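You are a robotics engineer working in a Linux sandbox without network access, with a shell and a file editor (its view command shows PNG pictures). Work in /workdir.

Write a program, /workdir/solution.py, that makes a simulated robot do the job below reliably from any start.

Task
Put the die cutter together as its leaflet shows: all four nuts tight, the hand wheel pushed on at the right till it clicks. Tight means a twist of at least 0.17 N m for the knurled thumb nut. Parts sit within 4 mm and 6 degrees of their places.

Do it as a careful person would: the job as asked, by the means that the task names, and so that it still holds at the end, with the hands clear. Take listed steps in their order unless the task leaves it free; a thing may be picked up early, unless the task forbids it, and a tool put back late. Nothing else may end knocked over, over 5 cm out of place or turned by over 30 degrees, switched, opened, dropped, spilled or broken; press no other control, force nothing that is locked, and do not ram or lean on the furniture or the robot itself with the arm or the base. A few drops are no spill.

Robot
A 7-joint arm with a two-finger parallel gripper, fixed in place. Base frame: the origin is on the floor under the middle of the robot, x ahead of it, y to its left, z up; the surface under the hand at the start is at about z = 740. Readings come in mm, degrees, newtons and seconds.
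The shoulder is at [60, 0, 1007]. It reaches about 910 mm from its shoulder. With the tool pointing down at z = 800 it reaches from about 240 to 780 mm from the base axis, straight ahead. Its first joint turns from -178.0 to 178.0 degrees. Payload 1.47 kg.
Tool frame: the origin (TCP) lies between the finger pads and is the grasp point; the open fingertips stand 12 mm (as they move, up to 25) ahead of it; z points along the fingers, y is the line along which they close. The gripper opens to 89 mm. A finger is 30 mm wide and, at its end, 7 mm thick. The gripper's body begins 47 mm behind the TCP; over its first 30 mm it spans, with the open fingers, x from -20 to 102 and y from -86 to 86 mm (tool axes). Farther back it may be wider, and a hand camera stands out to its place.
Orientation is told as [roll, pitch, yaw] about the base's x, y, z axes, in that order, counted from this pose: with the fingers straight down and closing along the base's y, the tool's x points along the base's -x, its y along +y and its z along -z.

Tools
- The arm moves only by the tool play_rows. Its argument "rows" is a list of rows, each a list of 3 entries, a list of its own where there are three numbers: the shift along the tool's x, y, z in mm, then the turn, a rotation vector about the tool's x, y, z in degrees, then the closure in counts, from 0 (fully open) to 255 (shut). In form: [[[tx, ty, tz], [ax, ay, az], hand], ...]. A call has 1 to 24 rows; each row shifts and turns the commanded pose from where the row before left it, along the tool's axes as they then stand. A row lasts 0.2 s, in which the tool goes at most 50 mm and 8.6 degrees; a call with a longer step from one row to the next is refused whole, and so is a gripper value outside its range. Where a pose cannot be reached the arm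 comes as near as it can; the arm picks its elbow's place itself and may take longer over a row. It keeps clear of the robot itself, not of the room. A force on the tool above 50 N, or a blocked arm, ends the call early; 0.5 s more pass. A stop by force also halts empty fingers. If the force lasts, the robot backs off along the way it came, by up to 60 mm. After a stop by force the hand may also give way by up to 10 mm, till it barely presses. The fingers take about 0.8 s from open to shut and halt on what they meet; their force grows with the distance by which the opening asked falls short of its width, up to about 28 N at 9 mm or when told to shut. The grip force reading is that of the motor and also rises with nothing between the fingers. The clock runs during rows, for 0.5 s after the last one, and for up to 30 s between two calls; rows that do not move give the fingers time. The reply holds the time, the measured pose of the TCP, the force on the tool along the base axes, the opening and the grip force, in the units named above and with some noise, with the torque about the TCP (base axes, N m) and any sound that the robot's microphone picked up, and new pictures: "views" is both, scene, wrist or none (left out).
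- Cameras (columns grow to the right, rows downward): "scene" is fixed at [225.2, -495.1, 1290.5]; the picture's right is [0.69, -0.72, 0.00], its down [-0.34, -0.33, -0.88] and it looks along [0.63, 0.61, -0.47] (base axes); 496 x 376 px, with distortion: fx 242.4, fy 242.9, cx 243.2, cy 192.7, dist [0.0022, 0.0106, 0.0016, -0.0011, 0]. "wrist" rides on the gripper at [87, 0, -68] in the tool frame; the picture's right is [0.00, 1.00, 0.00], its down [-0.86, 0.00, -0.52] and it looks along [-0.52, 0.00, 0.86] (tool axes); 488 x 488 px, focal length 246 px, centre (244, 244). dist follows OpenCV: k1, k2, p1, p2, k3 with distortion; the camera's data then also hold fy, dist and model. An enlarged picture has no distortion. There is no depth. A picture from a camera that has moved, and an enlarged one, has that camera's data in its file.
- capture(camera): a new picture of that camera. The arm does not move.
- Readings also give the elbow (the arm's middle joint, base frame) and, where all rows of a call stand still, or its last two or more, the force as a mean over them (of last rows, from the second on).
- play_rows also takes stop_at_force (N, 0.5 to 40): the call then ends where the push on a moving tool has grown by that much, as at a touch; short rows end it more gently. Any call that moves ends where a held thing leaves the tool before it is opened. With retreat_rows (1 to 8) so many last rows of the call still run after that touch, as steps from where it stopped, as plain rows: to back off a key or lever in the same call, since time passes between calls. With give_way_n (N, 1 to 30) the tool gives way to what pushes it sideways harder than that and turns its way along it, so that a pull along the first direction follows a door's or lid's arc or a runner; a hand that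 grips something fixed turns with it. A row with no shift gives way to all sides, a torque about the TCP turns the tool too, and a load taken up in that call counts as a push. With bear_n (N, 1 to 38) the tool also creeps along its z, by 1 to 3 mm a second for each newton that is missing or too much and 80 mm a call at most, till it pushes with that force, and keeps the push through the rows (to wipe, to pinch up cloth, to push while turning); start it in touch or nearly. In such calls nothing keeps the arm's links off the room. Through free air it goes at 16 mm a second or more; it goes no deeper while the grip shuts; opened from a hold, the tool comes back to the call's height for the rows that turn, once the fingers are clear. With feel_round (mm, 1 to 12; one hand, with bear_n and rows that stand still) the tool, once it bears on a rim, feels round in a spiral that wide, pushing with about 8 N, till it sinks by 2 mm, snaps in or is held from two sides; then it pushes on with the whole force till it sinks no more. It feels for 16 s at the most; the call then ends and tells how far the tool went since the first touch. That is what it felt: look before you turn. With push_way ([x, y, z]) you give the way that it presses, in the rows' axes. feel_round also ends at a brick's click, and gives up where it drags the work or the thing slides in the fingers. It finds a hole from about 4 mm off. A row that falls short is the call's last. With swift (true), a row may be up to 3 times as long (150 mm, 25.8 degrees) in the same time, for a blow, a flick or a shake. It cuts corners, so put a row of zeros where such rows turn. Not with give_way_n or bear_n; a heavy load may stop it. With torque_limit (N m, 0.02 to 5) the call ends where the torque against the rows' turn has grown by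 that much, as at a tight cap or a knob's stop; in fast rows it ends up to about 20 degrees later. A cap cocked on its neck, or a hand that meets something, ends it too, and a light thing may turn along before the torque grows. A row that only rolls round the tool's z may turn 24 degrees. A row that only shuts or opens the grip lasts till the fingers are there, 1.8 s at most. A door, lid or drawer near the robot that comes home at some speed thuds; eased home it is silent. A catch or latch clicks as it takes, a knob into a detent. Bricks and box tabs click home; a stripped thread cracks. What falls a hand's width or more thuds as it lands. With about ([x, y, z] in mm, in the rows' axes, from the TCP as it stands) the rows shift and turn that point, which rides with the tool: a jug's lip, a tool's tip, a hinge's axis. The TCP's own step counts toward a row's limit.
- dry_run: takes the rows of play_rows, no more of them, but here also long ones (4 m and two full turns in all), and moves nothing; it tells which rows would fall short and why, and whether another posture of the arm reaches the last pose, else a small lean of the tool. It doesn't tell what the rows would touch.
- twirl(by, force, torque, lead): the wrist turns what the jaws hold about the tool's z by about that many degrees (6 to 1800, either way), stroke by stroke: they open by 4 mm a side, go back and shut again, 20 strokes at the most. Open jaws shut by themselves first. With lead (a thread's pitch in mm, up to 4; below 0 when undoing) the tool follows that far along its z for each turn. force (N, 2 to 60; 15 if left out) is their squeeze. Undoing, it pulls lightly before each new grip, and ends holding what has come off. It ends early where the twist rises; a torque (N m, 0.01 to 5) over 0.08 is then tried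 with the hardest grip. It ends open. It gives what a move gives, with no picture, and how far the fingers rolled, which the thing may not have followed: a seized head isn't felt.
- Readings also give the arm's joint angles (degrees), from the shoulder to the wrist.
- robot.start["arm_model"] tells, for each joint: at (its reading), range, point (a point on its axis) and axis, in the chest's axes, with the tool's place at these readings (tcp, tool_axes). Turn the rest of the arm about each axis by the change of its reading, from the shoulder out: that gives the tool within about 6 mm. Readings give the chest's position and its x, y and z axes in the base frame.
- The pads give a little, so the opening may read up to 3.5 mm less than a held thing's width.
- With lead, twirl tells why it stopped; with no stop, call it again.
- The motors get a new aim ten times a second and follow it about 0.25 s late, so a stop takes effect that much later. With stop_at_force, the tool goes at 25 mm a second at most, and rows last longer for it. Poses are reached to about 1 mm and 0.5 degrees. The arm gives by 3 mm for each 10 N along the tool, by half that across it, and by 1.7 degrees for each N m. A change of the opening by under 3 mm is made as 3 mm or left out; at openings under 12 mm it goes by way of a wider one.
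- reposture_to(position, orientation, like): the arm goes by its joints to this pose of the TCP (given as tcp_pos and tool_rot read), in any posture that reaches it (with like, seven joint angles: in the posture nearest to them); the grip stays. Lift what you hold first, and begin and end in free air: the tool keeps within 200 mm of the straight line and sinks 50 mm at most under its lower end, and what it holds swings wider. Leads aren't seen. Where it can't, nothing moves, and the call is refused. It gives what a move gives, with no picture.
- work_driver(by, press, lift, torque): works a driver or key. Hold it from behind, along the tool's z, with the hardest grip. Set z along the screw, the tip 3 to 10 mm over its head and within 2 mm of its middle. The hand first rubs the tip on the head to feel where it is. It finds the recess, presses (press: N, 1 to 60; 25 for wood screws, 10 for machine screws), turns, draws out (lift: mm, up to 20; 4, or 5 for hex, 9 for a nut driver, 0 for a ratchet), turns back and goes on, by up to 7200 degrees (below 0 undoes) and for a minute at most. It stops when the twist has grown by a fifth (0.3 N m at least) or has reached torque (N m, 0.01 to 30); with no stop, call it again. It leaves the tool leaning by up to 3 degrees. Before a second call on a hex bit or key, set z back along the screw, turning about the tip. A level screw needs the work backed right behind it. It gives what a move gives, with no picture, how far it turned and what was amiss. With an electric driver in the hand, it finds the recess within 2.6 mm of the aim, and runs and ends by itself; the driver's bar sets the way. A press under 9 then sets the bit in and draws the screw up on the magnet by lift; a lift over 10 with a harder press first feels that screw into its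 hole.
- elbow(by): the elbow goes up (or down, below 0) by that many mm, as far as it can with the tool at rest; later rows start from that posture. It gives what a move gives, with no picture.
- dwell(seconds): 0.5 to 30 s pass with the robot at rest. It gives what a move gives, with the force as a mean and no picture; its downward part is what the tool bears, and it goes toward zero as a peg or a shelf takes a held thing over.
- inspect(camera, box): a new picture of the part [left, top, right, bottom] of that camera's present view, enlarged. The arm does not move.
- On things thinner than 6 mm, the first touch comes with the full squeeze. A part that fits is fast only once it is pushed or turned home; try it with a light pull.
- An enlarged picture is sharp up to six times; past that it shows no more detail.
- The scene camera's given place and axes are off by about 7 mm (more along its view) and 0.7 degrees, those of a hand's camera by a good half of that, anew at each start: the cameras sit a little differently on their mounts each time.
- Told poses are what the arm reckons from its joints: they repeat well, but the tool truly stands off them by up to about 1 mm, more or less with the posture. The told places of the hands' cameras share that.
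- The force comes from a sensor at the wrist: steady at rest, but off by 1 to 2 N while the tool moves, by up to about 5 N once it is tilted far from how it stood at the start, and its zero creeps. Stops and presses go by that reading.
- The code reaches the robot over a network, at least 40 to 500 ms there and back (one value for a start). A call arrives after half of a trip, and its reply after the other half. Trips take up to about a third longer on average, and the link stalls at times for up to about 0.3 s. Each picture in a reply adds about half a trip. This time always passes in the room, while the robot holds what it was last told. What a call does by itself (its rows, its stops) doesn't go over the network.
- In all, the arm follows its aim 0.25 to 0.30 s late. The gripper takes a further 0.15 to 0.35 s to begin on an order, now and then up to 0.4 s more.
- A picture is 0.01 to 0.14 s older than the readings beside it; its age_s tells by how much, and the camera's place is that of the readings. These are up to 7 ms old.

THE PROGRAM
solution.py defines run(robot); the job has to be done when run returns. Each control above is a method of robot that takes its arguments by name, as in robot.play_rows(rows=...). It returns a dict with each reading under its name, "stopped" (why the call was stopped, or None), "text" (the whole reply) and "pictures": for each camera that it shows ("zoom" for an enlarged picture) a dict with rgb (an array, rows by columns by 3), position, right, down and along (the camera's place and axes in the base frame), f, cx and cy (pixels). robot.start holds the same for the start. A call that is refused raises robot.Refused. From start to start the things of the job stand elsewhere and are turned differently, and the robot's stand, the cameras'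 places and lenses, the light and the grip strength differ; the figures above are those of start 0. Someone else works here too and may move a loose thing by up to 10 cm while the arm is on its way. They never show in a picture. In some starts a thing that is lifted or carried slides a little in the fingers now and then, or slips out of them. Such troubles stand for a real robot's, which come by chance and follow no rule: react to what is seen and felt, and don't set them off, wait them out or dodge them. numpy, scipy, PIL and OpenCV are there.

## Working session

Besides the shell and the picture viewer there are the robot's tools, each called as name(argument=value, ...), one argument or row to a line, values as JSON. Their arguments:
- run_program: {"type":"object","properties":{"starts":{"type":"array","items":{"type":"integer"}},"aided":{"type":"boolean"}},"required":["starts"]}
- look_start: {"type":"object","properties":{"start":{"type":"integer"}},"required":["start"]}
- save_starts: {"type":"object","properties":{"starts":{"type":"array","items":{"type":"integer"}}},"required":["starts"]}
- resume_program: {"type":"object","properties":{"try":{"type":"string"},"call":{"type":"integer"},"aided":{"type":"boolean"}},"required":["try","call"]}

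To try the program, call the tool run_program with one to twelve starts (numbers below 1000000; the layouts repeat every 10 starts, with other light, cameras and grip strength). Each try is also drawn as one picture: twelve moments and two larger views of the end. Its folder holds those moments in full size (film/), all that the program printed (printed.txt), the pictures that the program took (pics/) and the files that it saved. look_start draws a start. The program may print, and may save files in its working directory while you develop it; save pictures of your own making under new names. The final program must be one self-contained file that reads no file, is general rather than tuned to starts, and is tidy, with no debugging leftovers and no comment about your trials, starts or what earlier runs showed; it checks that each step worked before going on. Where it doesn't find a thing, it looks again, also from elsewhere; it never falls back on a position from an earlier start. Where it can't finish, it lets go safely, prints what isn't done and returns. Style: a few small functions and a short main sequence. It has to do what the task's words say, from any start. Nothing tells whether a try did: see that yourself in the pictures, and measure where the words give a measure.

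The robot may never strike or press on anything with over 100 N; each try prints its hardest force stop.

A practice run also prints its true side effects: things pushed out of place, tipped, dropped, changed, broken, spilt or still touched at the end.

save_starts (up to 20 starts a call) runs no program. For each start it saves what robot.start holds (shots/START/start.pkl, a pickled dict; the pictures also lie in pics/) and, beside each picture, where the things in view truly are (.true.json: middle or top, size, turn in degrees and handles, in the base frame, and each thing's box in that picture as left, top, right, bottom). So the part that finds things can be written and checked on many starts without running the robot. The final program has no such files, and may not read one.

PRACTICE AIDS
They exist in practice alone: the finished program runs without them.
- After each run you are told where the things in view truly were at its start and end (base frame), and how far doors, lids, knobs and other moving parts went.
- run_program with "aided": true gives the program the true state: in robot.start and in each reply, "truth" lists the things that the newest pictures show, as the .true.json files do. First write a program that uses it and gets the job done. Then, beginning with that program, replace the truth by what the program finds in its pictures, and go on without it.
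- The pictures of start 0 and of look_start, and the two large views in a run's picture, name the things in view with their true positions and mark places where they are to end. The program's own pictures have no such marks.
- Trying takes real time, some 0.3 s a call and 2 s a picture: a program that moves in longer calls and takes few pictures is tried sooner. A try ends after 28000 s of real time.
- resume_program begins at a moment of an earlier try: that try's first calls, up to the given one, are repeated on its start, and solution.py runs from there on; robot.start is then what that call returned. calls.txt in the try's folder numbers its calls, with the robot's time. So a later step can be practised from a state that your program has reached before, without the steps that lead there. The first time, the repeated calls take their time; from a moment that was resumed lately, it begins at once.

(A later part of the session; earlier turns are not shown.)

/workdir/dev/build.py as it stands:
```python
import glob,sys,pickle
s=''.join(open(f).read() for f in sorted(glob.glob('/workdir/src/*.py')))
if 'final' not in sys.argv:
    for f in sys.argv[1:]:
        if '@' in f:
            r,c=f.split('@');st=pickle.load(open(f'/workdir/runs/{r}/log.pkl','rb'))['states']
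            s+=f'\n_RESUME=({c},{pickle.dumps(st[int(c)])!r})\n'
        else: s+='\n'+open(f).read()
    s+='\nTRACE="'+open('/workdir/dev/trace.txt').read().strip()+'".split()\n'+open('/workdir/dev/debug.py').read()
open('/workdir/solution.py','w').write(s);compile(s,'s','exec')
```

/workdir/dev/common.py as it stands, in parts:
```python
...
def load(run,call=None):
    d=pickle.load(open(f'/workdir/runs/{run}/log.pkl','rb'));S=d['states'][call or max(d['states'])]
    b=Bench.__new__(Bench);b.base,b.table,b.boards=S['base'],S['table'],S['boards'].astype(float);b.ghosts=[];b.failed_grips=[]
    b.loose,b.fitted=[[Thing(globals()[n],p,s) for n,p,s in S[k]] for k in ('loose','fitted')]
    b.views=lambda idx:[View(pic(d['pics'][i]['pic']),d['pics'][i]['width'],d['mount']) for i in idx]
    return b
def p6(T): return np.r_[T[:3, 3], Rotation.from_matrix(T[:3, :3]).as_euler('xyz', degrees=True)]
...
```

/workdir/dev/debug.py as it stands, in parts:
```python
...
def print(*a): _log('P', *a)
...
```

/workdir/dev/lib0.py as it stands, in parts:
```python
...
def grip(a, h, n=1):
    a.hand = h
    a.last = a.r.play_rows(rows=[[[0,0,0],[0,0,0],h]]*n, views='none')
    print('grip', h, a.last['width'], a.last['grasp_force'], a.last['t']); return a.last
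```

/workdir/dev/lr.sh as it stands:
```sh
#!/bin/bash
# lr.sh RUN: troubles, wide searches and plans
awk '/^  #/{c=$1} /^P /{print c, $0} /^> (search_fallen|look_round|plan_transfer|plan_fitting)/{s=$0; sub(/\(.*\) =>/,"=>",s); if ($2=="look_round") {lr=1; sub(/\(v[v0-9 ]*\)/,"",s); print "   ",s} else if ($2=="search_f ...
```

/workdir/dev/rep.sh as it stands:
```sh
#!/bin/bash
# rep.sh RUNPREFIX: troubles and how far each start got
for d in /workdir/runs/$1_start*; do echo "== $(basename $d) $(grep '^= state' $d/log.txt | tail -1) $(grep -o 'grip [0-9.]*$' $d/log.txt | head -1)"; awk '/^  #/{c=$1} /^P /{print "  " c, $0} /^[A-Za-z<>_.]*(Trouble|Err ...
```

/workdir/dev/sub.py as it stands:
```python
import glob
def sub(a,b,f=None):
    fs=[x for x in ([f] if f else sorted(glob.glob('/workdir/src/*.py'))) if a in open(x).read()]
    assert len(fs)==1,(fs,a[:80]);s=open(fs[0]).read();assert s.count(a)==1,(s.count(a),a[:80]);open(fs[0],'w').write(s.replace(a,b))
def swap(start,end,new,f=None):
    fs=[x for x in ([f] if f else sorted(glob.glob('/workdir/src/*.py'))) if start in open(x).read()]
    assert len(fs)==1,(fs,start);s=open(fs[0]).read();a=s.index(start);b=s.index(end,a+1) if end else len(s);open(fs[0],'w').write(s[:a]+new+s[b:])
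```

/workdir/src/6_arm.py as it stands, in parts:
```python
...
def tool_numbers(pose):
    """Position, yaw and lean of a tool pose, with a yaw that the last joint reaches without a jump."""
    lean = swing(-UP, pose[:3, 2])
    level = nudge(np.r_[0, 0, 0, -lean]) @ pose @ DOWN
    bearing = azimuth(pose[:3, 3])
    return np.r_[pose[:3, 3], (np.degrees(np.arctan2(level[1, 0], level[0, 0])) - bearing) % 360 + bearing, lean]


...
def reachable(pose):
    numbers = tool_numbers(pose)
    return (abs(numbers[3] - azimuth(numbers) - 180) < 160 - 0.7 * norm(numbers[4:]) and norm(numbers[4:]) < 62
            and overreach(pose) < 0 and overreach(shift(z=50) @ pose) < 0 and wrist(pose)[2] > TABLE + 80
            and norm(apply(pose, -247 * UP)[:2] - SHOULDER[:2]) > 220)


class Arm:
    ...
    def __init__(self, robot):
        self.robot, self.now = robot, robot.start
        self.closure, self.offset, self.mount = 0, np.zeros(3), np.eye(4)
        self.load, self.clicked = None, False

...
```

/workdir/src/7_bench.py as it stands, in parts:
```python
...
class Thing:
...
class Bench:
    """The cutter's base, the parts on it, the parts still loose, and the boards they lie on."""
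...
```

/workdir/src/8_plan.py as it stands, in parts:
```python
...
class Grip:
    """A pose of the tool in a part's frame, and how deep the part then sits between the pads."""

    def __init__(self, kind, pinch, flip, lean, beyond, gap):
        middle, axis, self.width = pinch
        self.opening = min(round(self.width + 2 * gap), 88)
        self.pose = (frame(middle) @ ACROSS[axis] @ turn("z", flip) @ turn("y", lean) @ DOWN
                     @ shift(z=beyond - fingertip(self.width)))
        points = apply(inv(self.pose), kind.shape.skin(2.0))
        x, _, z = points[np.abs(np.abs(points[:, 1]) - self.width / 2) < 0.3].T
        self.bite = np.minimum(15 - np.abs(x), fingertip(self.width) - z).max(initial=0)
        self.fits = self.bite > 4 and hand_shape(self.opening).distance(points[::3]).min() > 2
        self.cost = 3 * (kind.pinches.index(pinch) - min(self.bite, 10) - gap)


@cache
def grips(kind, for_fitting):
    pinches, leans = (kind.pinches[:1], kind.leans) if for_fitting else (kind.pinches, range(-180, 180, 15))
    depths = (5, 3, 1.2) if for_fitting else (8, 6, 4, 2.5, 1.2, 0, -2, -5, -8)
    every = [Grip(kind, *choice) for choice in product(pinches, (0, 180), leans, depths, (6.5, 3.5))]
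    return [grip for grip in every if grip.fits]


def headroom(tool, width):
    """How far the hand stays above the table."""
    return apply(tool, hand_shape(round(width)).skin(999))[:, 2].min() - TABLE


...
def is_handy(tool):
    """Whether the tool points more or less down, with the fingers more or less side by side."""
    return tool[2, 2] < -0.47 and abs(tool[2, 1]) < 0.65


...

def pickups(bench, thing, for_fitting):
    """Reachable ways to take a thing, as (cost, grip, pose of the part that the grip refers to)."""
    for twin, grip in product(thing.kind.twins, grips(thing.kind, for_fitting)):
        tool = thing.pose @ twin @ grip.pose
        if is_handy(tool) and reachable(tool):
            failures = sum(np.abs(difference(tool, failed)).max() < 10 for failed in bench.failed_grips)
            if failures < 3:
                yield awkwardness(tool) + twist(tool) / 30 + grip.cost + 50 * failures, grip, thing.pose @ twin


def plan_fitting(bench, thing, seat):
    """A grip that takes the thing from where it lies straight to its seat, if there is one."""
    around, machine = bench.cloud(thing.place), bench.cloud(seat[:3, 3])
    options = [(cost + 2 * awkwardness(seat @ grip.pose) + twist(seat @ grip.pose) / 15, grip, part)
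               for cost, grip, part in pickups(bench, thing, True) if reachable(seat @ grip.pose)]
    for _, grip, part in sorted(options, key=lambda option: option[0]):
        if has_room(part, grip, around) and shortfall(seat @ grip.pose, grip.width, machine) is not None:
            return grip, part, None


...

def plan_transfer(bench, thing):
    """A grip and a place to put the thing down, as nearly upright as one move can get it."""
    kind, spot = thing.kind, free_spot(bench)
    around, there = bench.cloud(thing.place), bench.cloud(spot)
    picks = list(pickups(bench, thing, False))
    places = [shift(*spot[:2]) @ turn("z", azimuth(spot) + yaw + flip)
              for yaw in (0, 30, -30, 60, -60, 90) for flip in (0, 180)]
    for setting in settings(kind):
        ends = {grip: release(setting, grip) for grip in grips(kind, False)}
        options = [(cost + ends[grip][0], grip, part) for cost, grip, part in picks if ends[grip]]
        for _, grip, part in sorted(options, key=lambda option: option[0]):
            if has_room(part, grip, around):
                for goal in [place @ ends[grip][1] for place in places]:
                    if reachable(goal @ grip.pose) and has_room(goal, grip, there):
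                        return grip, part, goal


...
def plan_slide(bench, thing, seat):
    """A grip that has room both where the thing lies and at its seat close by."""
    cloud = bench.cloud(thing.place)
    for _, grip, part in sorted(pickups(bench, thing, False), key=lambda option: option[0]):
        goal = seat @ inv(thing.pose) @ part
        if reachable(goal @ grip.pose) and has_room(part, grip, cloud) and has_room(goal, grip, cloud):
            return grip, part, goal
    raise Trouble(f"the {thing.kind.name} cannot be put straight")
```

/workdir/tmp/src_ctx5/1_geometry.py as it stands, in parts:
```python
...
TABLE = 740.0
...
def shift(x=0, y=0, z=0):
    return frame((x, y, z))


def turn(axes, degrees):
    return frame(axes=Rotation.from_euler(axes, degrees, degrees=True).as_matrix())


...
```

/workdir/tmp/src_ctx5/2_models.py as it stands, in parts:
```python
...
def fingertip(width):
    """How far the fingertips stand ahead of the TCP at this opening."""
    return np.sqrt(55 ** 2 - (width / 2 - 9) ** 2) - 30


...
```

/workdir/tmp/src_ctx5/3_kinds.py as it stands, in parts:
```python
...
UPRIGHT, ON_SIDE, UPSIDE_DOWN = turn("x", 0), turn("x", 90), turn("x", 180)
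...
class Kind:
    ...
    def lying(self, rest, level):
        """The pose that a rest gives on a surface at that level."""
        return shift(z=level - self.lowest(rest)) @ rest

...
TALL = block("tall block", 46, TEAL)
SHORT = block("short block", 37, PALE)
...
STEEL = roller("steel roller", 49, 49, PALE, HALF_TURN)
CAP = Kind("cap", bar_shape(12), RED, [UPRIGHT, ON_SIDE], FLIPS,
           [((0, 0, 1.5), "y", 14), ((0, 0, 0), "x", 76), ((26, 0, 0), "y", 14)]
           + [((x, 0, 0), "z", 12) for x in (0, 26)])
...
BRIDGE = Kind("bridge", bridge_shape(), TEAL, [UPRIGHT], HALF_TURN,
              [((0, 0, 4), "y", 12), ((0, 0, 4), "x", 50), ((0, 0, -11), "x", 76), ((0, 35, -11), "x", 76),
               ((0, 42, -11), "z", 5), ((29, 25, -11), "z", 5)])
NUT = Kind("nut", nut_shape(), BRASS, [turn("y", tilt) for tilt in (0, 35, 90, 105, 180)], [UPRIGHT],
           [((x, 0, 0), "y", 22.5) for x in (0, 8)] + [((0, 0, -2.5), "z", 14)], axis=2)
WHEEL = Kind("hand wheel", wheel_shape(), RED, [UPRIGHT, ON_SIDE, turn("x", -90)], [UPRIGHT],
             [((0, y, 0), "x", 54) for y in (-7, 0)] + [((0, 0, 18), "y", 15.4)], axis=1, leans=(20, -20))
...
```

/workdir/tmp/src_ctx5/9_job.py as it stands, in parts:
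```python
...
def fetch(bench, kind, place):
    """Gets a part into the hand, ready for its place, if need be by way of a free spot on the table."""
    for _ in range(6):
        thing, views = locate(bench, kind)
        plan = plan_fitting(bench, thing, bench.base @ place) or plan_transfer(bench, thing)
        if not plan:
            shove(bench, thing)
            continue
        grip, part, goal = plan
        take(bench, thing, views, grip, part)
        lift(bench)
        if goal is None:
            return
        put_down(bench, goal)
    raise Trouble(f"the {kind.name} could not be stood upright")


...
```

```bash
cd /workdir && python - <<'E'
import sys; sys.path.insert(0,'dev')
from sub import *
sub('''    def __init__(self, kind, pinch, flip, lean, beyond, gap):''','''    def __init__(self, kind, pinch, flip, lean, aside, beyond, gap):''')
sub('''                     @ shift(z=beyond - fingertip(self.width)))''','''                     @ shift(aside, 0, beyond - fingertip(self.width)))''')
swap('@cache\ndef grips(','def headroom','''@cache
def grips(kind, purpose):
    """The grips to "fit" a part with, to "move" it, or to "reach" it with a corner of the pads."""
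    pinches, leans = (kind.pinches[:1], kind.leans) if purpose == "fit" else (kind.pinches, range(-180, 180, 15))
    depths = (5, 3, 1.2) if purpose == "fit" else (8, 6, 4, 2.5, 1.2, 0, -2, -5, -8)
    asides = (7, -7, 13, -13) if purpose == "reach" else (0,)
    every = [Grip(kind, *choice) for choice in product(pinches, (0, 180), leans, asides, depths, (6.5, 3.5))]
    return [grip for grip in every if grip.fits]


''')
sub('def pickups(bench, thing, for_fitting):','def pickups(bench, thing, purpose):')
sub('grips(thing.kind, for_fitting)','grips(thing.kind, purpose)')
sub('pickups(bench, thing, True)','pickups(bench, thing, "fit")')
sub('def plan_transfer(bench, thing):','def plan_transfer(bench, thing, purpose):')
sub('picks = list(pickups(bench, thing, False))','picks = list(pickups(bench, thing, purpose))')
sub('for grip in grips(kind, False)}','for grip in grips(kind, purpose)}')
sub('sorted(pickups(bench, thing, False), key','sorted(pickups(bench, thing, "move"), key')
sub('''        plan = plan_fitting(bench, thing, bench.base @ place) or plan_transfer(bench, thing)
''','''        plan = (plan_fitting(bench, thing, bench.base @ place) or plan_transfer(bench, thing, "move")
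                or plan_transfer(bench, thing, "reach"))
''')
E
cat > dev/t17.py <<'E'
exec(open('/workdir/dev/common.py').read())
# farthest radius at which a part can be gripped, by yaw
def far(kind,rest,yaw,purpose):
    pose=turn('z',yaw)@kind.lying(rest,TABLE);best=0
    twins=kind.twins if kind.axis is None else kind.twins[::1]
    for twin,g in product(twins,grips(kind,purpose)):
        tool=pose@twin@g.pose
        if not is_handy(tool) or min(headroom(tool,round(w)) for w in (g.width,g.opening))<0.5: continue
        r=best or 650
        while reachable(shift(60+r+5)@tool): r+=5;best=r
    return best
for kind,rest in [(CAP,UPRIGHT),(SHORT,UPRIGHT),(SHORT,ON_SIDE),(TALL,UPRIGHT),(BRIDGE,UPRIGHT),(NUT,UPRIGHT),(STEEL,UPRIGHT),(WHEEL,ON_SIDE)][int(sys.argv[1])::2]:
    for purpose in ('move','reach'):
        t=time.time();n=len(grips(kind,purpose));t=time.time()-t
        print(kind.name,p6(rest)[3:5].round(),purpose,n,f'{t:.0f}s',[far(kind,rest,y,purpose) for y in (range(0,91,15) if kind.axis!=2 else [0])],flush=True)
E
(timeout 550 python dev/t17.py 0 > tmp/a.txt 2>&1 & timeout 550 python dev/t17.py 1 > tmp/b.txt 2>&1; wait); cat tmp/a.txt tmp/b.txt
```

```text
cap [0. 0.] move 3708 4s [900, 895, 875, 840, 790, 775, 775]
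cap [0. 0.] reach 14156 17s [910, 910, 890, 850, 860, 870, 875]
short block [90.  0.] move 6954 13s [900, 890, 870, 835, 845, 865, 870]
short block [90.  0.] reach 26908 59s [910, 905, 890, 850, 865, 875, 875]
bridge [0. 0.] move 2656 11s [890, 890, 875, 840, 870, 885, 885]
bridge [0. 0.] reach 10252 45s [885, 885, 870, 840, 865, 880, 880]
steel roller [0. 0.] move 1836 3s [775, 790, 825, 855, 890, 905, 905]
steel roller [0. 0.] reach 6186 12s [775, 795, 830, 870, 900, 905, 905]
short block [0. 0.] move 6954 12s [920, 915, 895, 855, 865, 880, 880]
short block [0. 0.] reach 26908 59s [920, 920, 900, 855, 870, 880, 880]
tall block [0. 0.] move 6642 15s [920, 920, 900, 855, 870, 880, 885]
tall block [0. 0.] reach 25766 66s [925, 920, 900, 860, 870, 885, 885]
nut [0. 0.] move 1720 2s [865]
nut [0. 0.] reach 5936 7s [875]
hand wheel [90.  0.] move 2088 3s [830, 830, 830, 830, 830, 830, 830]
hand wheel [90.  0.] reach 7784 9s [875, 875, 875, 875, 875, 875, 875]
```

```bash
cd /workdir && sed -i 's/asides = (7, -7, 13, -13) if/asides = (10, -10) if/' src/8_plan.py && sed -i "s/for purpose in ('move','reach')/for purpose in ('reach',)/" dev/t17.py && (timeout 550 python dev/t17.py 0 > tmp/a.txt 2>&1 & timeout 550 python dev/t17.py 1 > tmp/b.txt 2>&1; wait); cat tmp/a.txt tmp/b.txt; cat > dev/t18.py <<'E'
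exec(open('/workdir/dev/common.py').read())
d=pickle.load(open(f'tmp/stock1.pkl','rb'));B=Bench.__new__(Bench);B.base=d['base'];B.boards=d['boards'];B.fitted=[];B.failed_grips=[];B.loose=[]
for yaw in (59-90,59-60,59-120,59-150):
    th=Thing(CAP,shift(750,456)@turn('z',yaw)@CAP.lying(UPRIGHT,TABLE))
    for purpose in ('move','reach'):
        t=time.time();p=plan_transfer(B,th,purpose)
        print(yaw,purpose,p and (p[0].width,round(p[0].bite,1),p6(p[0].pose).round(),tool_numbers(p[1]@p[0].pose).round(),p6(p[2]).round(),tool_numbers(p[2]@p[0].pose).round()),f'{time.time()-t:.0f}s')
E
python dev/t18.py
```

```text
cap [0. 0.] reach 7158 7s [910, 905, 890, 850, 860, 870, 870]
short block [90.  0.] reach 13490 29s [905, 905, 885, 850, 860, 875, 875]
bridge [0. 0.] reach 5282 25s [885, 885, 870, 835, 865, 880, 880]
steel roller [0. 0.] reach 3278 6s [775, 790, 830, 870, 895, 900, 900]
short block [0. 0.] reach 13490 29s [920, 920, 900, 855, 865, 880, 880]
tall block [0. 0.] reach 12938 34s [925, 920, 900, 860, 870, 880, 885]
nut [0. 0.] reach 3040 4s [875]
hand wheel [90.  0.] reach 4032 5s [875, 875, 875, 875, 875, 875, 875]
-31 move None 6s
-31 reach (76, np.float64(7.1), array([  -0.,   -4.,   18., -180.,  -45.,   90.]), array([748., 453., 764., 239.,  39., -23.,   0.]), array([ 390., -160.,  746.,    0.,    0.,  -26.]), array([ 388., -164.,  764.,  244.,   40.,  -20.,    0.])) 10s
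-1 move (14, np.float64(6.2), array([ 41.,   0.,  26., 180., -30., 180.]), array([709., 457., 772., 179.,  -1., -30.,   0.]), array([ 390., -160.,  746.,    0.,    0., -176.]), array([ 349., -163.,  772.,  184.,    2.,  -30.,    0.])) 1s
-1 reach (14, np.float64(7.2), array([ -8.,   0.,  23., 180., -45.,  -0.]), array([742., 456., 769., 179.,  -1., -45.,   0.]), array([ 390., -160.,  746.,    0.,    0.,    4.]), array([ 382., -161.,  769.,  184.,    3.,  -45.,    0.])) 2s
-61 move None 2s
-61 reach (76, np.float64(7.1), array([  -0.,   -4.,   18., -180.,  -45.,   90.]), array([747., 454., 764., 209.,  22., -39.,   0.]), array([ 390., -160.,  746.,    0.,    0.,  -26.]), array([ 388., -164.,  764.,  244.,   40.,  -20.,    0.])) 2s
-91 move None 2s
-91 reach (76, np.float64(7.1), array([  -0.,   -4.,   18., -180.,  -45.,   90.]), array([746., 456., 764., 179.,  -1., -45.,   0.]), array([ 390., -160.,  746.,    0.,    0.,  -26.]), array([ 388., -164.,  764.,  244.,   40.,  -20.,    0.])) 2s
```

```bash
cd /workdir && python dev/build.py
```

```text
(no output)
```

run_program(
  starts=[41,200,201,202,203,204,205,206,207,208],
  aided=true,
)

```text
start 41: the program ran to its end; ended at 2282 s after 873 calls; force stops 0; side effects: none; picture: runs/026_start41/film.png
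truly, at the start (base frame, mm): tall bearing block middle [405.0, -161.0, 763.0], turned -78.0 degrees; tall bearing block middle [371.0, 166.0, 763.0], turned 120.0 degrees; short bearing block middle [775.0, -54.0, 758.0], turned -158.0 degrees; short bearing block middle [571.0, 298.0, 766.0], turned 37.0 degrees; bearing cap middle [766.0, 38.0, 746.0], turned 144.0 degrees; bearing cap middle [669.0, 397.0, 752.0], turned 30.0 degrees; cutting plate middle [735.0, 170.0, 759.0], turned -90.0 degrees; top bridge middle [828.0, 307.0, 760.0], turned -21.0 degrees; black drive roller middle [720.0, -220.0, 762.0], turned -6.0 degrees; steel top roller middle [785.0, -219.0, 762.0], turned -6.0 degrees; hand wheel middle [648.0, -214.0, 775.0], turned -79.0 degrees; knurled thumb nut middle [492.0, -34.0, 747.0], turned 43.0 degrees; knurled thumb nut middle [442.0, -232.0, 747.0], turned 128.0 degrees; knurled thumb nut middle [454.0, -310.0, 747.0], turned -55.0 degrees; knurled thumb nut middle [552.0, -286.0, 755.0], turned 152.0 degrees
truly, at the end (base frame, mm): tall bearing block middle [615.0, 21.0, 775.0], turned 90.0 degrees; short bearing block middle [615.0, 22.0, 816.0], turned -90.0 degrees; short bearing block middle [615.0, -61.0, 816.0], turned 90.0 degrees; bearing cap middle [614.0, -61.0, 841.0], turned 90.0 degrees; bearing cap middle [614.0, 21.0, 841.0], turned 90.0 degrees; cutting plate middle [615.0, -19.0, 809.0], turned -90.0 degrees; top bridge middle [614.0, -20.0, 860.0], turned 90.0 degrees; black drive roller middle [615.0, -25.0, 792.0], turned 0.0 degrees; steel top roller middle [615.0, -20.0, 829.0], turned 180.0 degrees; knurled thumb nut middle [642.0, -61.0, 859.0], turned 163.0 degrees; knurled thumb nut middle [588.0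, 21.0, 859.0], turned 89.0 degrees; knurled thumb nut middle [642.0, 21.0, 859.0], turned 25.0 degrees; knurled thumb nut middle [588.0, -61.0, 859.0], turned 173.0 degrees; narrow parts board middle [685.0, -218.0, 745.0], turned -96.0 degrees; wide parts board middle [675.0, 245.0, 748.0], turned -90.0 degrees

start 200: the program ran to its end; ended at 2002 s after 834 calls; force stops 0; side effects: none; picture: runs/026_start200/film.png
truly, at the start (base frame, mm): tall bearing block middle [717.0, 44.0, 763.0], turned 137.0 degrees; tall bearing block middle [707.0, -41.0, 763.0], turned -48.0 degrees; short bearing block middle [582.0, 503.0, 758.0], turned 83.0 degrees; short bearing block middle [391.0, 95.0, 758.0], turned -34.0 degrees; bearing cap middle [641.0, 382.0, 754.0], turned 143.0 degrees; bearing cap middle [342.0, 358.0, 746.0], turned -148.0 degrees; cutting plate middle [701.0, 204.0, 759.0], turned -89.0 degrees; top bridge middle [748.0, 298.0, 761.0], turned -175.0 degrees; black drive roller middle [667.0, -180.0, 762.0], turned -1.0 degrees; steel top roller middle [732.0, -174.0, 762.0], turned -1.0 degrees; hand wheel middle [595.0, -182.0, 775.0], turned -73.0 degrees; knurled thumb nut middle [398.0, 3.0, 747.0], turned -134.0 degrees; knurled thumb nut middle [421.0, -127.0, 747.0], turned -94.0 degrees; knurled thumb nut middle [525.0, -202.0, 755.0], turned 89.0 degrees; knurled thumb nut middle [462.0, -156.0, 747.0], turned -12.0 degrees
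truly, at the end (base frame, mm): tall bearing block middle [565.0, 72.0, 775.0], turned 90.0 degrees; tall bearing block middle [565.0, -11.0, 775.0], turned -90.0 degrees; short bearing block middle [565.0, -12.0, 816.0], turned 90.0 degrees; short bearing block middle [565.0, 71.0, 816.0], turned -90.0 degrees; bearing cap middle [564.0, 72.0, 841.0], turned 90.0 degrees; bearing cap middle [564.0, -10.0, 841.0], turned 90.0 degrees; cutting plate middle [565.0, 30.0, 809.0], turned -90.0 degrees; top bridge middle [565.0, 31.0, 860.0], turned 90.0 degrees; black drive roller middle [565.0, 25.0, 792.0], turned 0.0 degrees; steel top roller middle [566.0, 31.0, 829.0], turned -180.0 degrees; hand wheel middle [565.0, -36.0, 792.0], turned 0.0 degrees; knurled thumb nut middle [538.0, -11.0, 859.0], turned 128.0 degrees; knurled thumb nut middle [592.0, 71.0, 859.0], turned -84.0 degrees; knurled thumb nut middle [538.0, 71.0, 859.0], turned 90.0 degrees; knurled thumb nut middle [592.0, -11.0, 859.0], turned -55.0 degrees; narrow parts board middle [631.0, -182.0, 745.0], turned -91.0 degrees

start 201: the program ran to its end; ended at 2180 s after 915 calls; force stops 0; side effects: none; picture: runs/026_start201/film.png
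truly, at the start (base frame, mm): tall bearing block middle [405.0, -161.0, 763.0], turned -78.0 degrees; tall bearing block middle [371.0, 166.0, 763.0], turned 120.0 degrees; short bearing block middle [775.0, -53.0, 758.0], turned -158.0 degrees; short bearing block middle [571.0, 298.0, 766.0], turned 37.0 degrees; bearing cap middle [766.0, 39.0, 746.0], turned 144.0 degrees; bearing cap middle [669.0, 397.0, 752.0], turned 30.0 degrees; cutting plate middle [735.0, 170.0, 759.0], turned -90.0 degrees; top bridge middle [828.0, 307.0, 760.0], turned -21.0 degrees; black drive roller middle [720.0, -219.0, 762.0], turned -6.0 degrees; steel top roller middle [785.0, -219.0, 762.0], turned -6.0 degrees; hand wheel middle [648.0, -214.0, 775.0], turned -79.0 degrees; knurled thumb nut middle [492.0, -33.0, 747.0], turned 43.0 degrees; knurled thumb nut middle [442.0, -232.0, 747.0], turned 128.0 degrees; knurled thumb nut middle [454.0, -310.0, 747.0], turned -55.0 degrees; knurled thumb nut middle [552.0, -286.0, 755.0], turned 152.0 degrees; snap button middle [568.0, -470.0, 752.0], turned 90.0 degrees
truly, at the end (base frame, mm): tall bearing block middle [615.0, -61.0, 775.0], turned -90.0 degrees; tall bearing block middle [615.0, 21.0, 775.0], turned 90.0 degrees; short bearing block middle [615.0, 21.0, 816.0], turned -90.0 degrees; bearing cap middle [614.0, 21.0, 841.0], turned 90.0 degrees; cutting plate middle [616.0, -20.0, 809.0], turned -90.0 degrees; top bridge middle [615.0, -19.0, 860.0], turned -90.0 degrees; black drive roller middle [615.0, -26.0, 792.0], turned 0.0 degrees; steel top roller middle [615.0, -20.0, 829.0], turned -180.0 degrees; knurled thumb nut middle [642.0, -61.0, 859.0], turned 164.0 degrees; knurled thumb nut middle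 [588.0, 21.0, 859.0], turned 71.0 degrees; knurled thumb nut middle [642.0, 21.0, 859.0], turned 22.0 degrees; knurled thumb nut middle [588.0, -61.0, 859.0], turned 171.0 degrees; narrow parts board middle [685.0, -218.0, 745.0], turned -96.0 degrees; wide parts board middle [675.0, 245.0, 748.0], turned -90.0 degrees

start 202: the program ran to its end; ended at 2384 s after 978 calls; force stops 0; side effects: none; picture: runs/026_start202/film.png
truly, at the start (base frame, mm): tall bearing block middle [487.0, -1.0, 763.0], turned 15.0 degrees; tall bearing block middle [650.0, -8.0, 753.0], turned -84.0 degrees; short bearing block middle [613.0, 530.0, 758.0], turned -94.0 degrees; short bearing block middle [630.0, 185.0, 751.0], turned -90.0 degrees; bearing cap middle [739.0, 94.0, 746.0], turned -170.0 degrees; bearing cap middle [464.0, 119.0, 746.0], turned -48.0 degrees; cutting plate middle [729.0, 271.0, 759.0], turned -90.0 degrees; top bridge middle [780.0, 379.0, 761.0], turned -147.0 degrees; black drive roller middle [709.0, -122.0, 762.0], turned 0.0 degrees; steel top roller middle [774.0, -115.0, 762.0], turned 0.0 degrees; hand wheel middle [637.0, -125.0, 775.0], turned -72.0 degrees; knurled thumb nut middle [545.0, -21.0, 747.0], turned 147.0 degrees; knurled thumb nut middle [484.0, -136.0, 747.0], turned 165.0 degrees; knurled thumb nut middle [447.0, -200.0, 747.0], turned -172.0 degrees; knurled thumb nut middle [529.0, -249.0, 747.0], turned -1.0 degrees; snap button middle [568.0, -370.0, 752.0], turned 90.0 degrees
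truly, at the end (base frame, mm): tall bearing block middle [615.0, 121.0, 775.0], turned 89.0 degrees; tall bearing block middle [615.0, 39.0, 775.0], turned 90.0 degrees; short bearing block middle [615.0, 121.0, 816.0], turned -90.0 degrees; short bearing block middle [615.0, 40.0, 816.0], turned 90.0 degrees; bearing cap middle [614.0, 121.0, 841.0], turned -90.0 degrees; bearing cap middle [615.0, 39.0, 841.0], turned -90.0 degrees; cutting plate middle [615.0, 80.0, 809.0], turned -90.0 degrees; top bridge middle [615.0, 80.0, 860.0], turned 90.0 degrees; black drive roller middle [615.0, 75.0, 792.0], turned 0.0 degrees; steel top roller middle [616.0, 80.0, 829.0], turned 0.0 degrees; knurled thumb nut middle [642.0, 121.0, 859.0], turned 52.0 degrees; knurled thumb nut middle [588.0, 39.0, 859.0], turned 135.0 degrees; knurled thumb nut middle [588.0, 121.0, 859.0], turned 131.0 degrees; knurled thumb nut middle [642.0, 39.0, 859.0], turned 79.0 degrees; narrow parts board middle [675.0, -125.0, 745.0], turned -90.0 degrees

start 203: the program ran to its end; ended at 2308 s after 990 calls; force stops 0; side effects: none; picture: runs/026_start203/film.png
truly, at the start (base frame, mm): tall bearing block middle [436.0, -32.0, 763.0], turned 100.0 degrees; tall bearing block middle [478.0, 161.0, 763.0], turned 103.0 degrees; short bearing block middle [547.0, 364.0, 766.0], turned 112.0 degrees; short bearing block middle [461.0, 481.0, 758.0], turned 3.0 degrees; bearing cap middle [661.0, 373.0, 754.0], turned 106.0 degrees; bearing cap middle [701.0, 188.0, 751.0], turned -159.0 degrees; cutting plate middle [735.0, 270.0, 759.0], turned -90.0 degrees; top bridge middle [815.0, 367.0, 761.0], turned -14.0 degrees; black drive roller middle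 [717.0, -168.0, 762.0], turned -8.0 degrees; steel top roller middle [782.0, -170.0, 762.0], turned -8.0 degrees; hand wheel middle [645.0, -160.0, 775.0], turned -81.0 degrees; knurled thumb nut middle [586.0, -87.0, 755.0], turned 82.0 degrees; knurled thumb nut middle [566.0, -131.0, 755.0], turned 137.0 degrees; knurled thumb nut middle [413.0, -101.0, 747.0], turned 106.0 degrees; knurled thumb nut middle [545.0, -240.0, 750.0], turned 4.0 degrees; narrow parts board middle [682.0, -165.0, 745.0], turned -98.0 degrees
truly, at the end (base frame, mm): tall bearing block middle [615.0, 122.0, 775.0], turned 90.0 degrees; short bearing block middle [615.0, 39.0, 816.0], turned 90.0 degrees; short bearing block middle [615.0, 122.0, 816.0], turned -90.0 degrees; bearing cap middle [615.0, 121.0, 841.0], turned 90.0 degrees; cutting plate middle [615.0, 80.0, 809.0], turned -90.0 degrees; top bridge middle [614.0, 80.0, 860.0], turned -90.0 degrees; black drive roller middle [615.0, 75.0, 792.0], turned 0.0 degrees; knurled thumb nut middle [642.0, 121.0, 859.0], turned 101.0 degrees; knurled thumb nut middle [642.0, 39.0, 859.0], turned 125.0 degrees; knurled thumb nut middle [588.0, 121.0, 859.0], turned 101.0 degrees; knurled thumb nut middle [588.0, 39.0, 859.0], turned 98.0 degrees; narrow parts board middle [682.0, -165.0, 745.0], turned -98.0 degrees

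start 204: the program ran to its end; ended at 2269 s after 806 calls; force stops 0; side effects: none; picture: runs/026_start204/film.png
truly, at the start (base frame, mm): tall bearing block middle [652.0, -148.0, 763.0], turned -64.0 degrees; tall bearing block middle [664.0, 236.0, 771.0], turned 43.0 degrees; short bearing block middle [517.0, 403.0, 758.0], turned 32.0 degrees; short bearing block middle [746.0, -101.0, 758.0], turned 9.0 degrees; bearing cap middle [674.0, 329.0, 754.0], turned 9.0 degrees; bearing cap middle [524.0, 182.0, 754.0], turned 33.0 degrees; cutting plate middle [701.0, 119.0, 759.0], turned -89.0 degrees; top bridge middle [769.0, 294.0, 761.0], turned 58.0 degrees; black drive roller middle [674.0, -295.0, 762.0], turned -2.0 degrees; steel top roller middle [739.0, -290.0, 762.0], turned -2.0 degrees; hand wheel middle [602.0, -295.0, 775.0], turned -74.0 degrees; knurled thumb nut middle [503.0, -178.0, 747.0], turned 148.0 degrees; knurled thumb nut middle [404.0, -227.0, 747.0], turned -25.0 degrees; knurled thumb nut middle [460.0, -257.0, 747.0], turned -146.0 degrees; knurled thumb nut middle [506.0, -327.0, 755.0], turned 59.0 degrees
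truly, at the end (base frame, mm): tall bearing block middle [565.0, -111.0, 775.0], turned -90.0 degrees; tall bearing block middle [565.0, -28.0, 775.0], turned 90.0 degrees; short bearing block middle [565.0, -111.0, 816.0], turned -90.0 degrees; short bearing block middle [565.0, -29.0, 816.0], turned 90.0 degrees; bearing cap middle [564.0, -28.0, 841.0], turned -90.0 degrees; bearing cap middle [564.0, -111.0, 841.0], turned 90.0 degrees; cutting plate middle [565.0, -70.0, 809.0], turned -90.0 degrees; top bridge middle [565.0, -69.0, 860.0], turned 90.0 degrees; black drive roller middle [565.0, -75.0, 792.0], turned 0.0 degrees; steel top roller middle [565.0, -70.0, 829.0], turned -180.0 degrees; hand wheel middle [565.0, -135.0, 792.0], turned 0.0 degrees; knurled thumb nut middle [538.0, -111.0, 859.0], turned -68.0 degrees; knurled thumb nut middle [538.0, -29.0, 859.0], turned -37.0 degrees; knurled thumb nut middle [592.0, -29.0, 859.0], turned -124.0 degrees; knurled thumb nut middle [592.0, -111.0, 859.0], turned 79.0 degrees; wide parts board middle [640.0, 193.0, 748.0], turned -89.0 degrees

start 205: the program ran to its end; ended at 2112 s after 873 calls; force stops 0; side effects: none; picture: runs/026_start205/film.png
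truly, at the start (base frame, mm): tall bearing block middle [560.0, 256.0, 771.0], turned -97.0 degrees; tall bearing block middle [663.0, 80.0, 747.0], turned -93.0 degrees; short bearing block middle [411.0, 58.0, 758.0], turned -71.0 degrees; short bearing block middle [344.0, 120.0, 758.0], turned 177.0 degrees; bearing cap middle [603.0, 328.0, 754.0], turned -167.0 degrees; bearing cap middle [501.0, 367.0, 754.0], turned 113.0 degrees; cutting plate middle [677.0, 168.0, 759.0], turned -93.0 degrees; top bridge middle [698.0, 280.0, 761.0], turned 28.0 degrees; black drive roller middle [674.0, -243.0, 762.0], turned 1.0 degrees; steel top roller middle [739.0, -234.0, 762.0], turned 1.0 degrees; hand wheel middle [602.0, -247.0, 775.0], turned -71.0 degrees; knurled thumb nut middle [516.0, -214.0, 755.0], turned 5.0 degrees; knurled thumb nut middle [383.0, -224.0, 747.0], turned 61.0 degrees; knurled thumb nut middle [544.0, -287.0, 755.0], turned 149.0 degrees; knurled thumb nut middle [314.0, -202.0, 747.0], turned -5.0 degrees
truly, at the end (base frame, mm): tall bearing block middle [565.0, -62.0, 775.0], turned -90.0 degrees; tall bearing block middle [565.0, 22.0, 775.0], turned 90.0 degrees; short bearing block middle [565.0, -60.0, 816.0], turned -90.0 degrees; short bearing block middle [566.0, 20.0, 816.0], turned 90.0 degrees; bearing cap middle [565.0, 21.0, 841.0], turned 90.0 degrees; bearing cap middle [564.0, -61.0, 841.0], turned 91.0 degrees; cutting plate middle [565.0, -20.0, 809.0], turned -90.0 degrees; top bridge middle [565.0, -21.0, 860.0], turned 90.0 degrees; black drive roller middle [566.0, -26.0, 792.0], turned 0.0 degrees; steel top roller middle [566.0, -19.0, 829.0], turned 180.0 degrees; hand wheel middle [566.0, -86.0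, 792.0], turned 0.0 degrees; knurled thumb nut middle [592.0, -61.0, 859.0], turned 106.0 degrees; knurled thumb nut middle [538.0, 21.0, 859.0], turned 58.0 degrees; knurled thumb nut middle [538.0, -61.0, 859.0], turned -87.0 degrees; knurled thumb nut middle [592.0, 21.0, 859.0], turned -24.0 degrees; wide parts board middle [622.0, 246.0, 748.0], turned -93.0 degrees

start 206: the program ran to its end; ended at 2139 s after 834 calls; force stops 0; side effects: none; picture: runs/026_start206/film.png
truly, at the start (base frame, mm): tall bearing block middle [683.0, 72.0, 763.0], turned 135.0 degrees; tall bearing block middle [693.0, 184.0, 763.0], turned 53.0 degrees; short bearing block middle [382.0, 283.0, 758.0], turned -93.0 degrees; short bearing block middle [369.0, 414.0, 758.0], turned 49.0 degrees; bearing cap middle [459.0, 381.0, 746.0], turned -107.0 degrees; bearing cap middle [464.0, 611.0, 746.0], turned 136.0 degrees; cutting plate middle [700.0, 321.0, 759.0], turned -89.0 degrees; top bridge middle [679.0, 513.0, 761.0], turned -77.0 degrees; black drive roller middle [677.0, -78.0, 762.0], turned -2.0 degrees; steel top roller middle [742.0, -73.0, 762.0], turned -2.0 degrees; hand wheel middle [605.0, -78.0, 775.0], turned -74.0 degrees; knurled thumb nut middle [399.0, 71.0, 747.0], turned -76.0 degrees; knurled thumb nut middle [563.0, -2.0, 755.0], turned 105.0 degrees; knurled thumb nut middle [407.0, -18.0, 747.0], turned 20.0 degrees; knurled thumb nut middle [450.0, -166.0, 747.0], turned -15.0 degrees; narrow parts board middle [642.0, -79.0, 745.0], turned -92.0 degrees
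truly, at the end (base frame, mm): tall bearing block middle [564.0, 171.0, 775.0], turned 90.0 degrees; tall bearing block middle [565.0, 89.0, 775.0], turned 90.0 degrees; short bearing block middle [565.0, 170.0, 816.0], turned -90.0 degrees; short bearing block middle [565.0, 89.0, 816.0], turned -90.0 degrees; bearing cap middle [564.0, 172.0, 841.0], turned -90.0 degrees; bearing cap middle [565.0, 89.0, 841.0], turned 90.0 degrees; cutting plate middle [565.0, 131.0, 809.0], turned -90.0 degrees; top bridge middle [564.0, 129.0, 860.0], turned -90.0 degrees; black drive roller middle [565.0, 124.0, 792.0], turned 0.0 degrees; hand wheel middle [564.0, 64.0, 792.0], turned 0.0 degrees; knurled thumb nut middle [538.0, 89.0, 859.0], turned 15.0 degrees; knurled thumb nut middle [592.0, 89.0, 859.0], turned 86.0 degrees; knurled thumb nut middle [592.0, 171.0, 859.0], turned -27.0 degrees; knurled thumb nut middle [538.0, 171.0, 859.0], turned -49.0 degrees; narrow parts board middle [642.0, -79.0, 745.0], turned -92.0 degrees; title plaque middle [559.0, -285.0, 752.0], turned -90.0 degrees

start 207: the program ran to its end; ended at 2280 s after 1037 calls; force stops 0; side effects: none; picture: runs/026_start207/film.png
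truly, at the start (base frame, mm): tall bearing block middle [409.0, 130.0, 763.0], turned -56.0 degrees; tall bearing block middle [493.0, -133.0, 763.0], turned 56.0 degrees; short bearing block middle [769.0, -11.0, 758.0], turned -80.0 degrees; short bearing block middle [384.0, 304.0, 758.0], turned -28.0 degrees; bearing cap middle [602.0, 362.0, 754.0], turned -71.0 degrees; bearing cap middle [490.0, 140.0, 746.0], turned 145.0 degrees; cutting plate middle [752.0, 178.0, 759.0], turned -87.0 degrees; top bridge middle [812.0, 325.0, 761.0], turned -144.0 degrees; black drive roller middle [705.0, -268.0, 762.0], turned 0.0 degrees; steel top roller middle [770.0, -261.0, 762.0], turned 0.0 degrees; hand wheel middle [633.0, -270.0, 775.0], turned -73.0 degrees; knurled thumb nut middle [495.0, -29.0, 747.0], turned 94.0 degrees; knurled thumb nut middle [363.0, -131.0, 747.0], turned 129.0 degrees; knurled thumb nut middle [424.0, -166.0, 747.0], turned 138.0 degrees; knurled thumb nut middle [508.0, -287.0, 747.0], turned -71.0 degrees
truly, at the end (base frame, mm): tall bearing block middle [615.0, 21.0, 775.0], turned 90.0 degrees; short bearing block middle [615.0, 21.0, 816.0], turned -90.0 degrees; short bearing block middle [615.0, -60.0, 816.0], turned -90.0 degrees; bearing cap middle [615.0, 21.0, 841.0], turned -90.0 degrees; cutting plate middle [615.0, -20.0, 809.0], turned -90.0 degrees; top bridge middle [615.0, -20.0, 860.0], turned 90.0 degrees; black drive roller middle [614.0, -26.0, 792.0], turned 0.0 degrees; steel top roller middle [615.0, -20.0, 829.0], turned 180.0 degrees; knurled thumb nut middle [642.0, -61.0, 859.0], turned -144.0 degrees; knurled thumb nut middle [642.0, 21.0, 859.0], turned 131.0 degrees; knurled thumb nut middle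 [588.0, 21.0, 859.0], turned 122.0 degrees; knurled thumb nut middle [588.0, -61.0, 859.0], turned -61.0 degrees

start 208: the program ran to its end; ended at 2384 s after 993 calls; force stops 0; side effects: none; picture: runs/026_start208/film.png
truly, at the start (base frame, mm): tall bearing block middle [445.0, 262.0, 763.0], turned -161.0 degrees; tall bearing block middle [745.0, 25.0, 763.0], turned -10.0 degrees; short bearing block middle [514.0, 353.0, 766.0], turned -164.0 degrees; short bearing block middle [666.0, 106.0, 758.0], turned 159.0 degrees; bearing cap middle [726.0, 449.0, 754.0], turned 143.0 degrees; bearing cap middle [604.0, 505.0, 746.0], turned 67.0 degrees; cutting plate middle [695.0, 244.0, 759.0], turned -88.0 degrees; top bridge middle [784.0, 347.0, 759.0], turned -87.0 degrees; black drive roller middle [659.0, -172.0, 762.0], turned 0.0 degrees; steel top roller middle [724.0, -165.0, 762.0], turned 0.0 degrees; hand wheel middle [587.0, -175.0, 775.0], turned -72.0 degrees; knurled thumb nut middle [463.0, 21.0, 747.0], turned 90.0 degrees; knurled thumb nut middle [502.0, -102.0, 755.0], turned -82.0 degrees; knurled thumb nut middle [376.0, -104.0, 747.0], turned -90.0 degrees; knurled thumb nut middle [441.0, -218.0, 747.0], turned -148.0 degrees; wide parts board middle [632.0, 317.0, 748.0], turned -88.0 degrees
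truly, at the end (base frame, mm): tall bearing block middle [565.0, 71.0, 775.0], turned 90.0 degrees; tall bearing block middle [565.0, -10.0, 775.0], turned -90.0 degrees; short bearing block middle [565.0, 72.0, 816.0], turned 90.0 degrees; short bearing block middle [565.0, -10.0, 816.0], turned 90.0 degrees; bearing cap middle [564.0, -10.0, 841.0], turned 90.0 degrees; bearing cap middle [564.0, 72.0, 841.0], turned -90.0 degrees; cutting plate middle [565.0, 30.0, 809.0], turned -90.0 degrees; top bridge middle [565.0, 30.0, 860.0], turned -90.0 degrees; black drive roller middle [565.0, 25.0, 792.0], turned 0.0 degrees; steel top roller middle [565.0, 31.0, 829.0], turned -180.0 degrees; hand wheel middle [565.0, -36.0, 792.0], turned 1.0 degrees; knurled thumb nut middle [592.0, 71.0, 859.0], turned -141.0 degrees; knurled thumb nut middle [538.0, -11.0, 859.0], turned -73.0 degrees; knurled thumb nut middle [592.0, -11.0, 859.0], turned -124.0 degrees; knurled thumb nut middle [538.0, 71.0, 859.0], turned -67.0 degrees; narrow parts board middle [625.0, -175.0, 745.0], turned -90.0 degrees
```

```bash
cd /workdir && bash dev/rep.sh 026 120; bash dev/lr.sh 026_start41 | head; bash dev/lr.sh 026_start201 | head -12
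```

```text
== 026_start200 = state 833 15 grip 28.3
== 026_start201 = state 914 15 grip 27.8
  #560 P Trying again: the bridge slipped out of the fingers.
== 026_start202 = state 977 15 grip 27.9
== 026_start203 = state 989 15 grip 27.9
  #228 P Trying again: the cutting plate sits askew in the fingers.
  #452 P Trying again: the cap is no longer where it was.
  #703 P Trying again: the nut is no longer where it was.
== 026_start204 = state 805 15 grip 27.6
== 026_start205 = state 872 15 grip 27.5
  #172 P Trying again: the tall block slipped out of the fingers.
  #522 P Trying again: the bridge slipped out of the fingers.
== 026_start206 = state 833 15 grip 28.0
  #487 P Trying again: the bridge slipped out of the fingers.
== 026_start207 = state 1036 15 grip 27.8
  #225 P Trying again: the cutting plate slipped out of the fingers.
  #304 P Trying again: the short block slipped out of the fingers.
  #344 P Trying again: the short block slipped out of the fingers.
  #397 P Trying again: the arm did not get where it was sent.
== 026_start208 = state 992 15 grip 28.4
  #428 P Trying again: the cap slipped out of the fingers.
== 026_start41 = state 872 15 grip 27.8
#560 P the bridge slipped out of the fingers.
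 > search => bridge[389 190 753 0 -0 29]s0.88 cpu3
 > look_round => (bridge[390 190 753 0 0 29]s0.87 ) cpu3
 > plan_fitting => (grip(w12 b14 [0 -0 23 180 0 -0 ]) [390 190 753 0 0 29] None) cpu0
```

```bash
cd /workdir && grep -n -A14 "_RESUME" dev/debug.py | head -50; grep '^= state' runs/026_start41/log.txt | uniq | tr '\n' ';'; echo; sed -n '395,470p' runs/025_start41/calls.txt | cut -c1-110 | awk 'NR%3==0'
```

```text
91:if '_RESUME' in globals():
92:    _OFF = _RESUME[0]; _S = _pk.loads(_RESUME[1])
93-    def _init(self):
94-        arm = self.arm; self.base, self.table, self.boards = _S['base'], _S['table'], _S['boards'].astype(float)
95-        arm.mount, arm.offset, arm.closure = _S['mount'], _S['offset'], _S['closure']; _R[0] = self
96-        self.loose, self.fitted = [[Thing(globals()[n], p, s) for n, p, s in _S[k]] for k in ('loose', 'fitted')]
97-        self.ghosts = []
98-        Arm.reposture = _rp
99-    Bench.survey = _init; _rp = Arm.reposture; Arm.reposture = lambda *a: None
100-_run = run
101-def run(robot):
102-    _N[0] = _Robot(robot)
103-    try: _run(_N[0])
104-    except Exception: _log(_tb.format_exc()); _sys.stdout.write(_tb.format_exc()[-120:])
105-    _log('cpu', _tm.process_time())
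106-    open('log.txt', 'w').write('\n'.join(_LOG) + '\n')
= state 85 0;= state 127 1;= state 171 2;= state 211 3;= state 250 4;= state 319 5;= state 358 6;= state 400 7;= state 470 8;= state 511 9;= state 582 10;= state 641 11;= state 701 12;= state 761 13;= state 824 14;= state 872 15;
397 716.7 s inspect
400 721.9 s inspect
403 727.0 s inspect
406 732.0 s inspect
409 737.5 s play_rows
412 740.6 s inspect
415 747.3 s play_rows
418 754.2 s play_rows
421 756.8 s inspect
424 760.3 s play_rows
427 765.7 s play_rows
430 770.6 s play_rows
433 775.5 s play_rows
436 779.6 s play_rows
439 784.6 s play_rows
442 789.1 s play_rows
445 794.1 s play_rows
448 802.0 s play_rows
451 807.0 s play_rows
454 814.0 s play_rows
457 818.1 s play_rows
460 823.3 s play_rows
463 829.4 s play_rows
466 833.5 s play_rows
469 837.8 s play_rows
```

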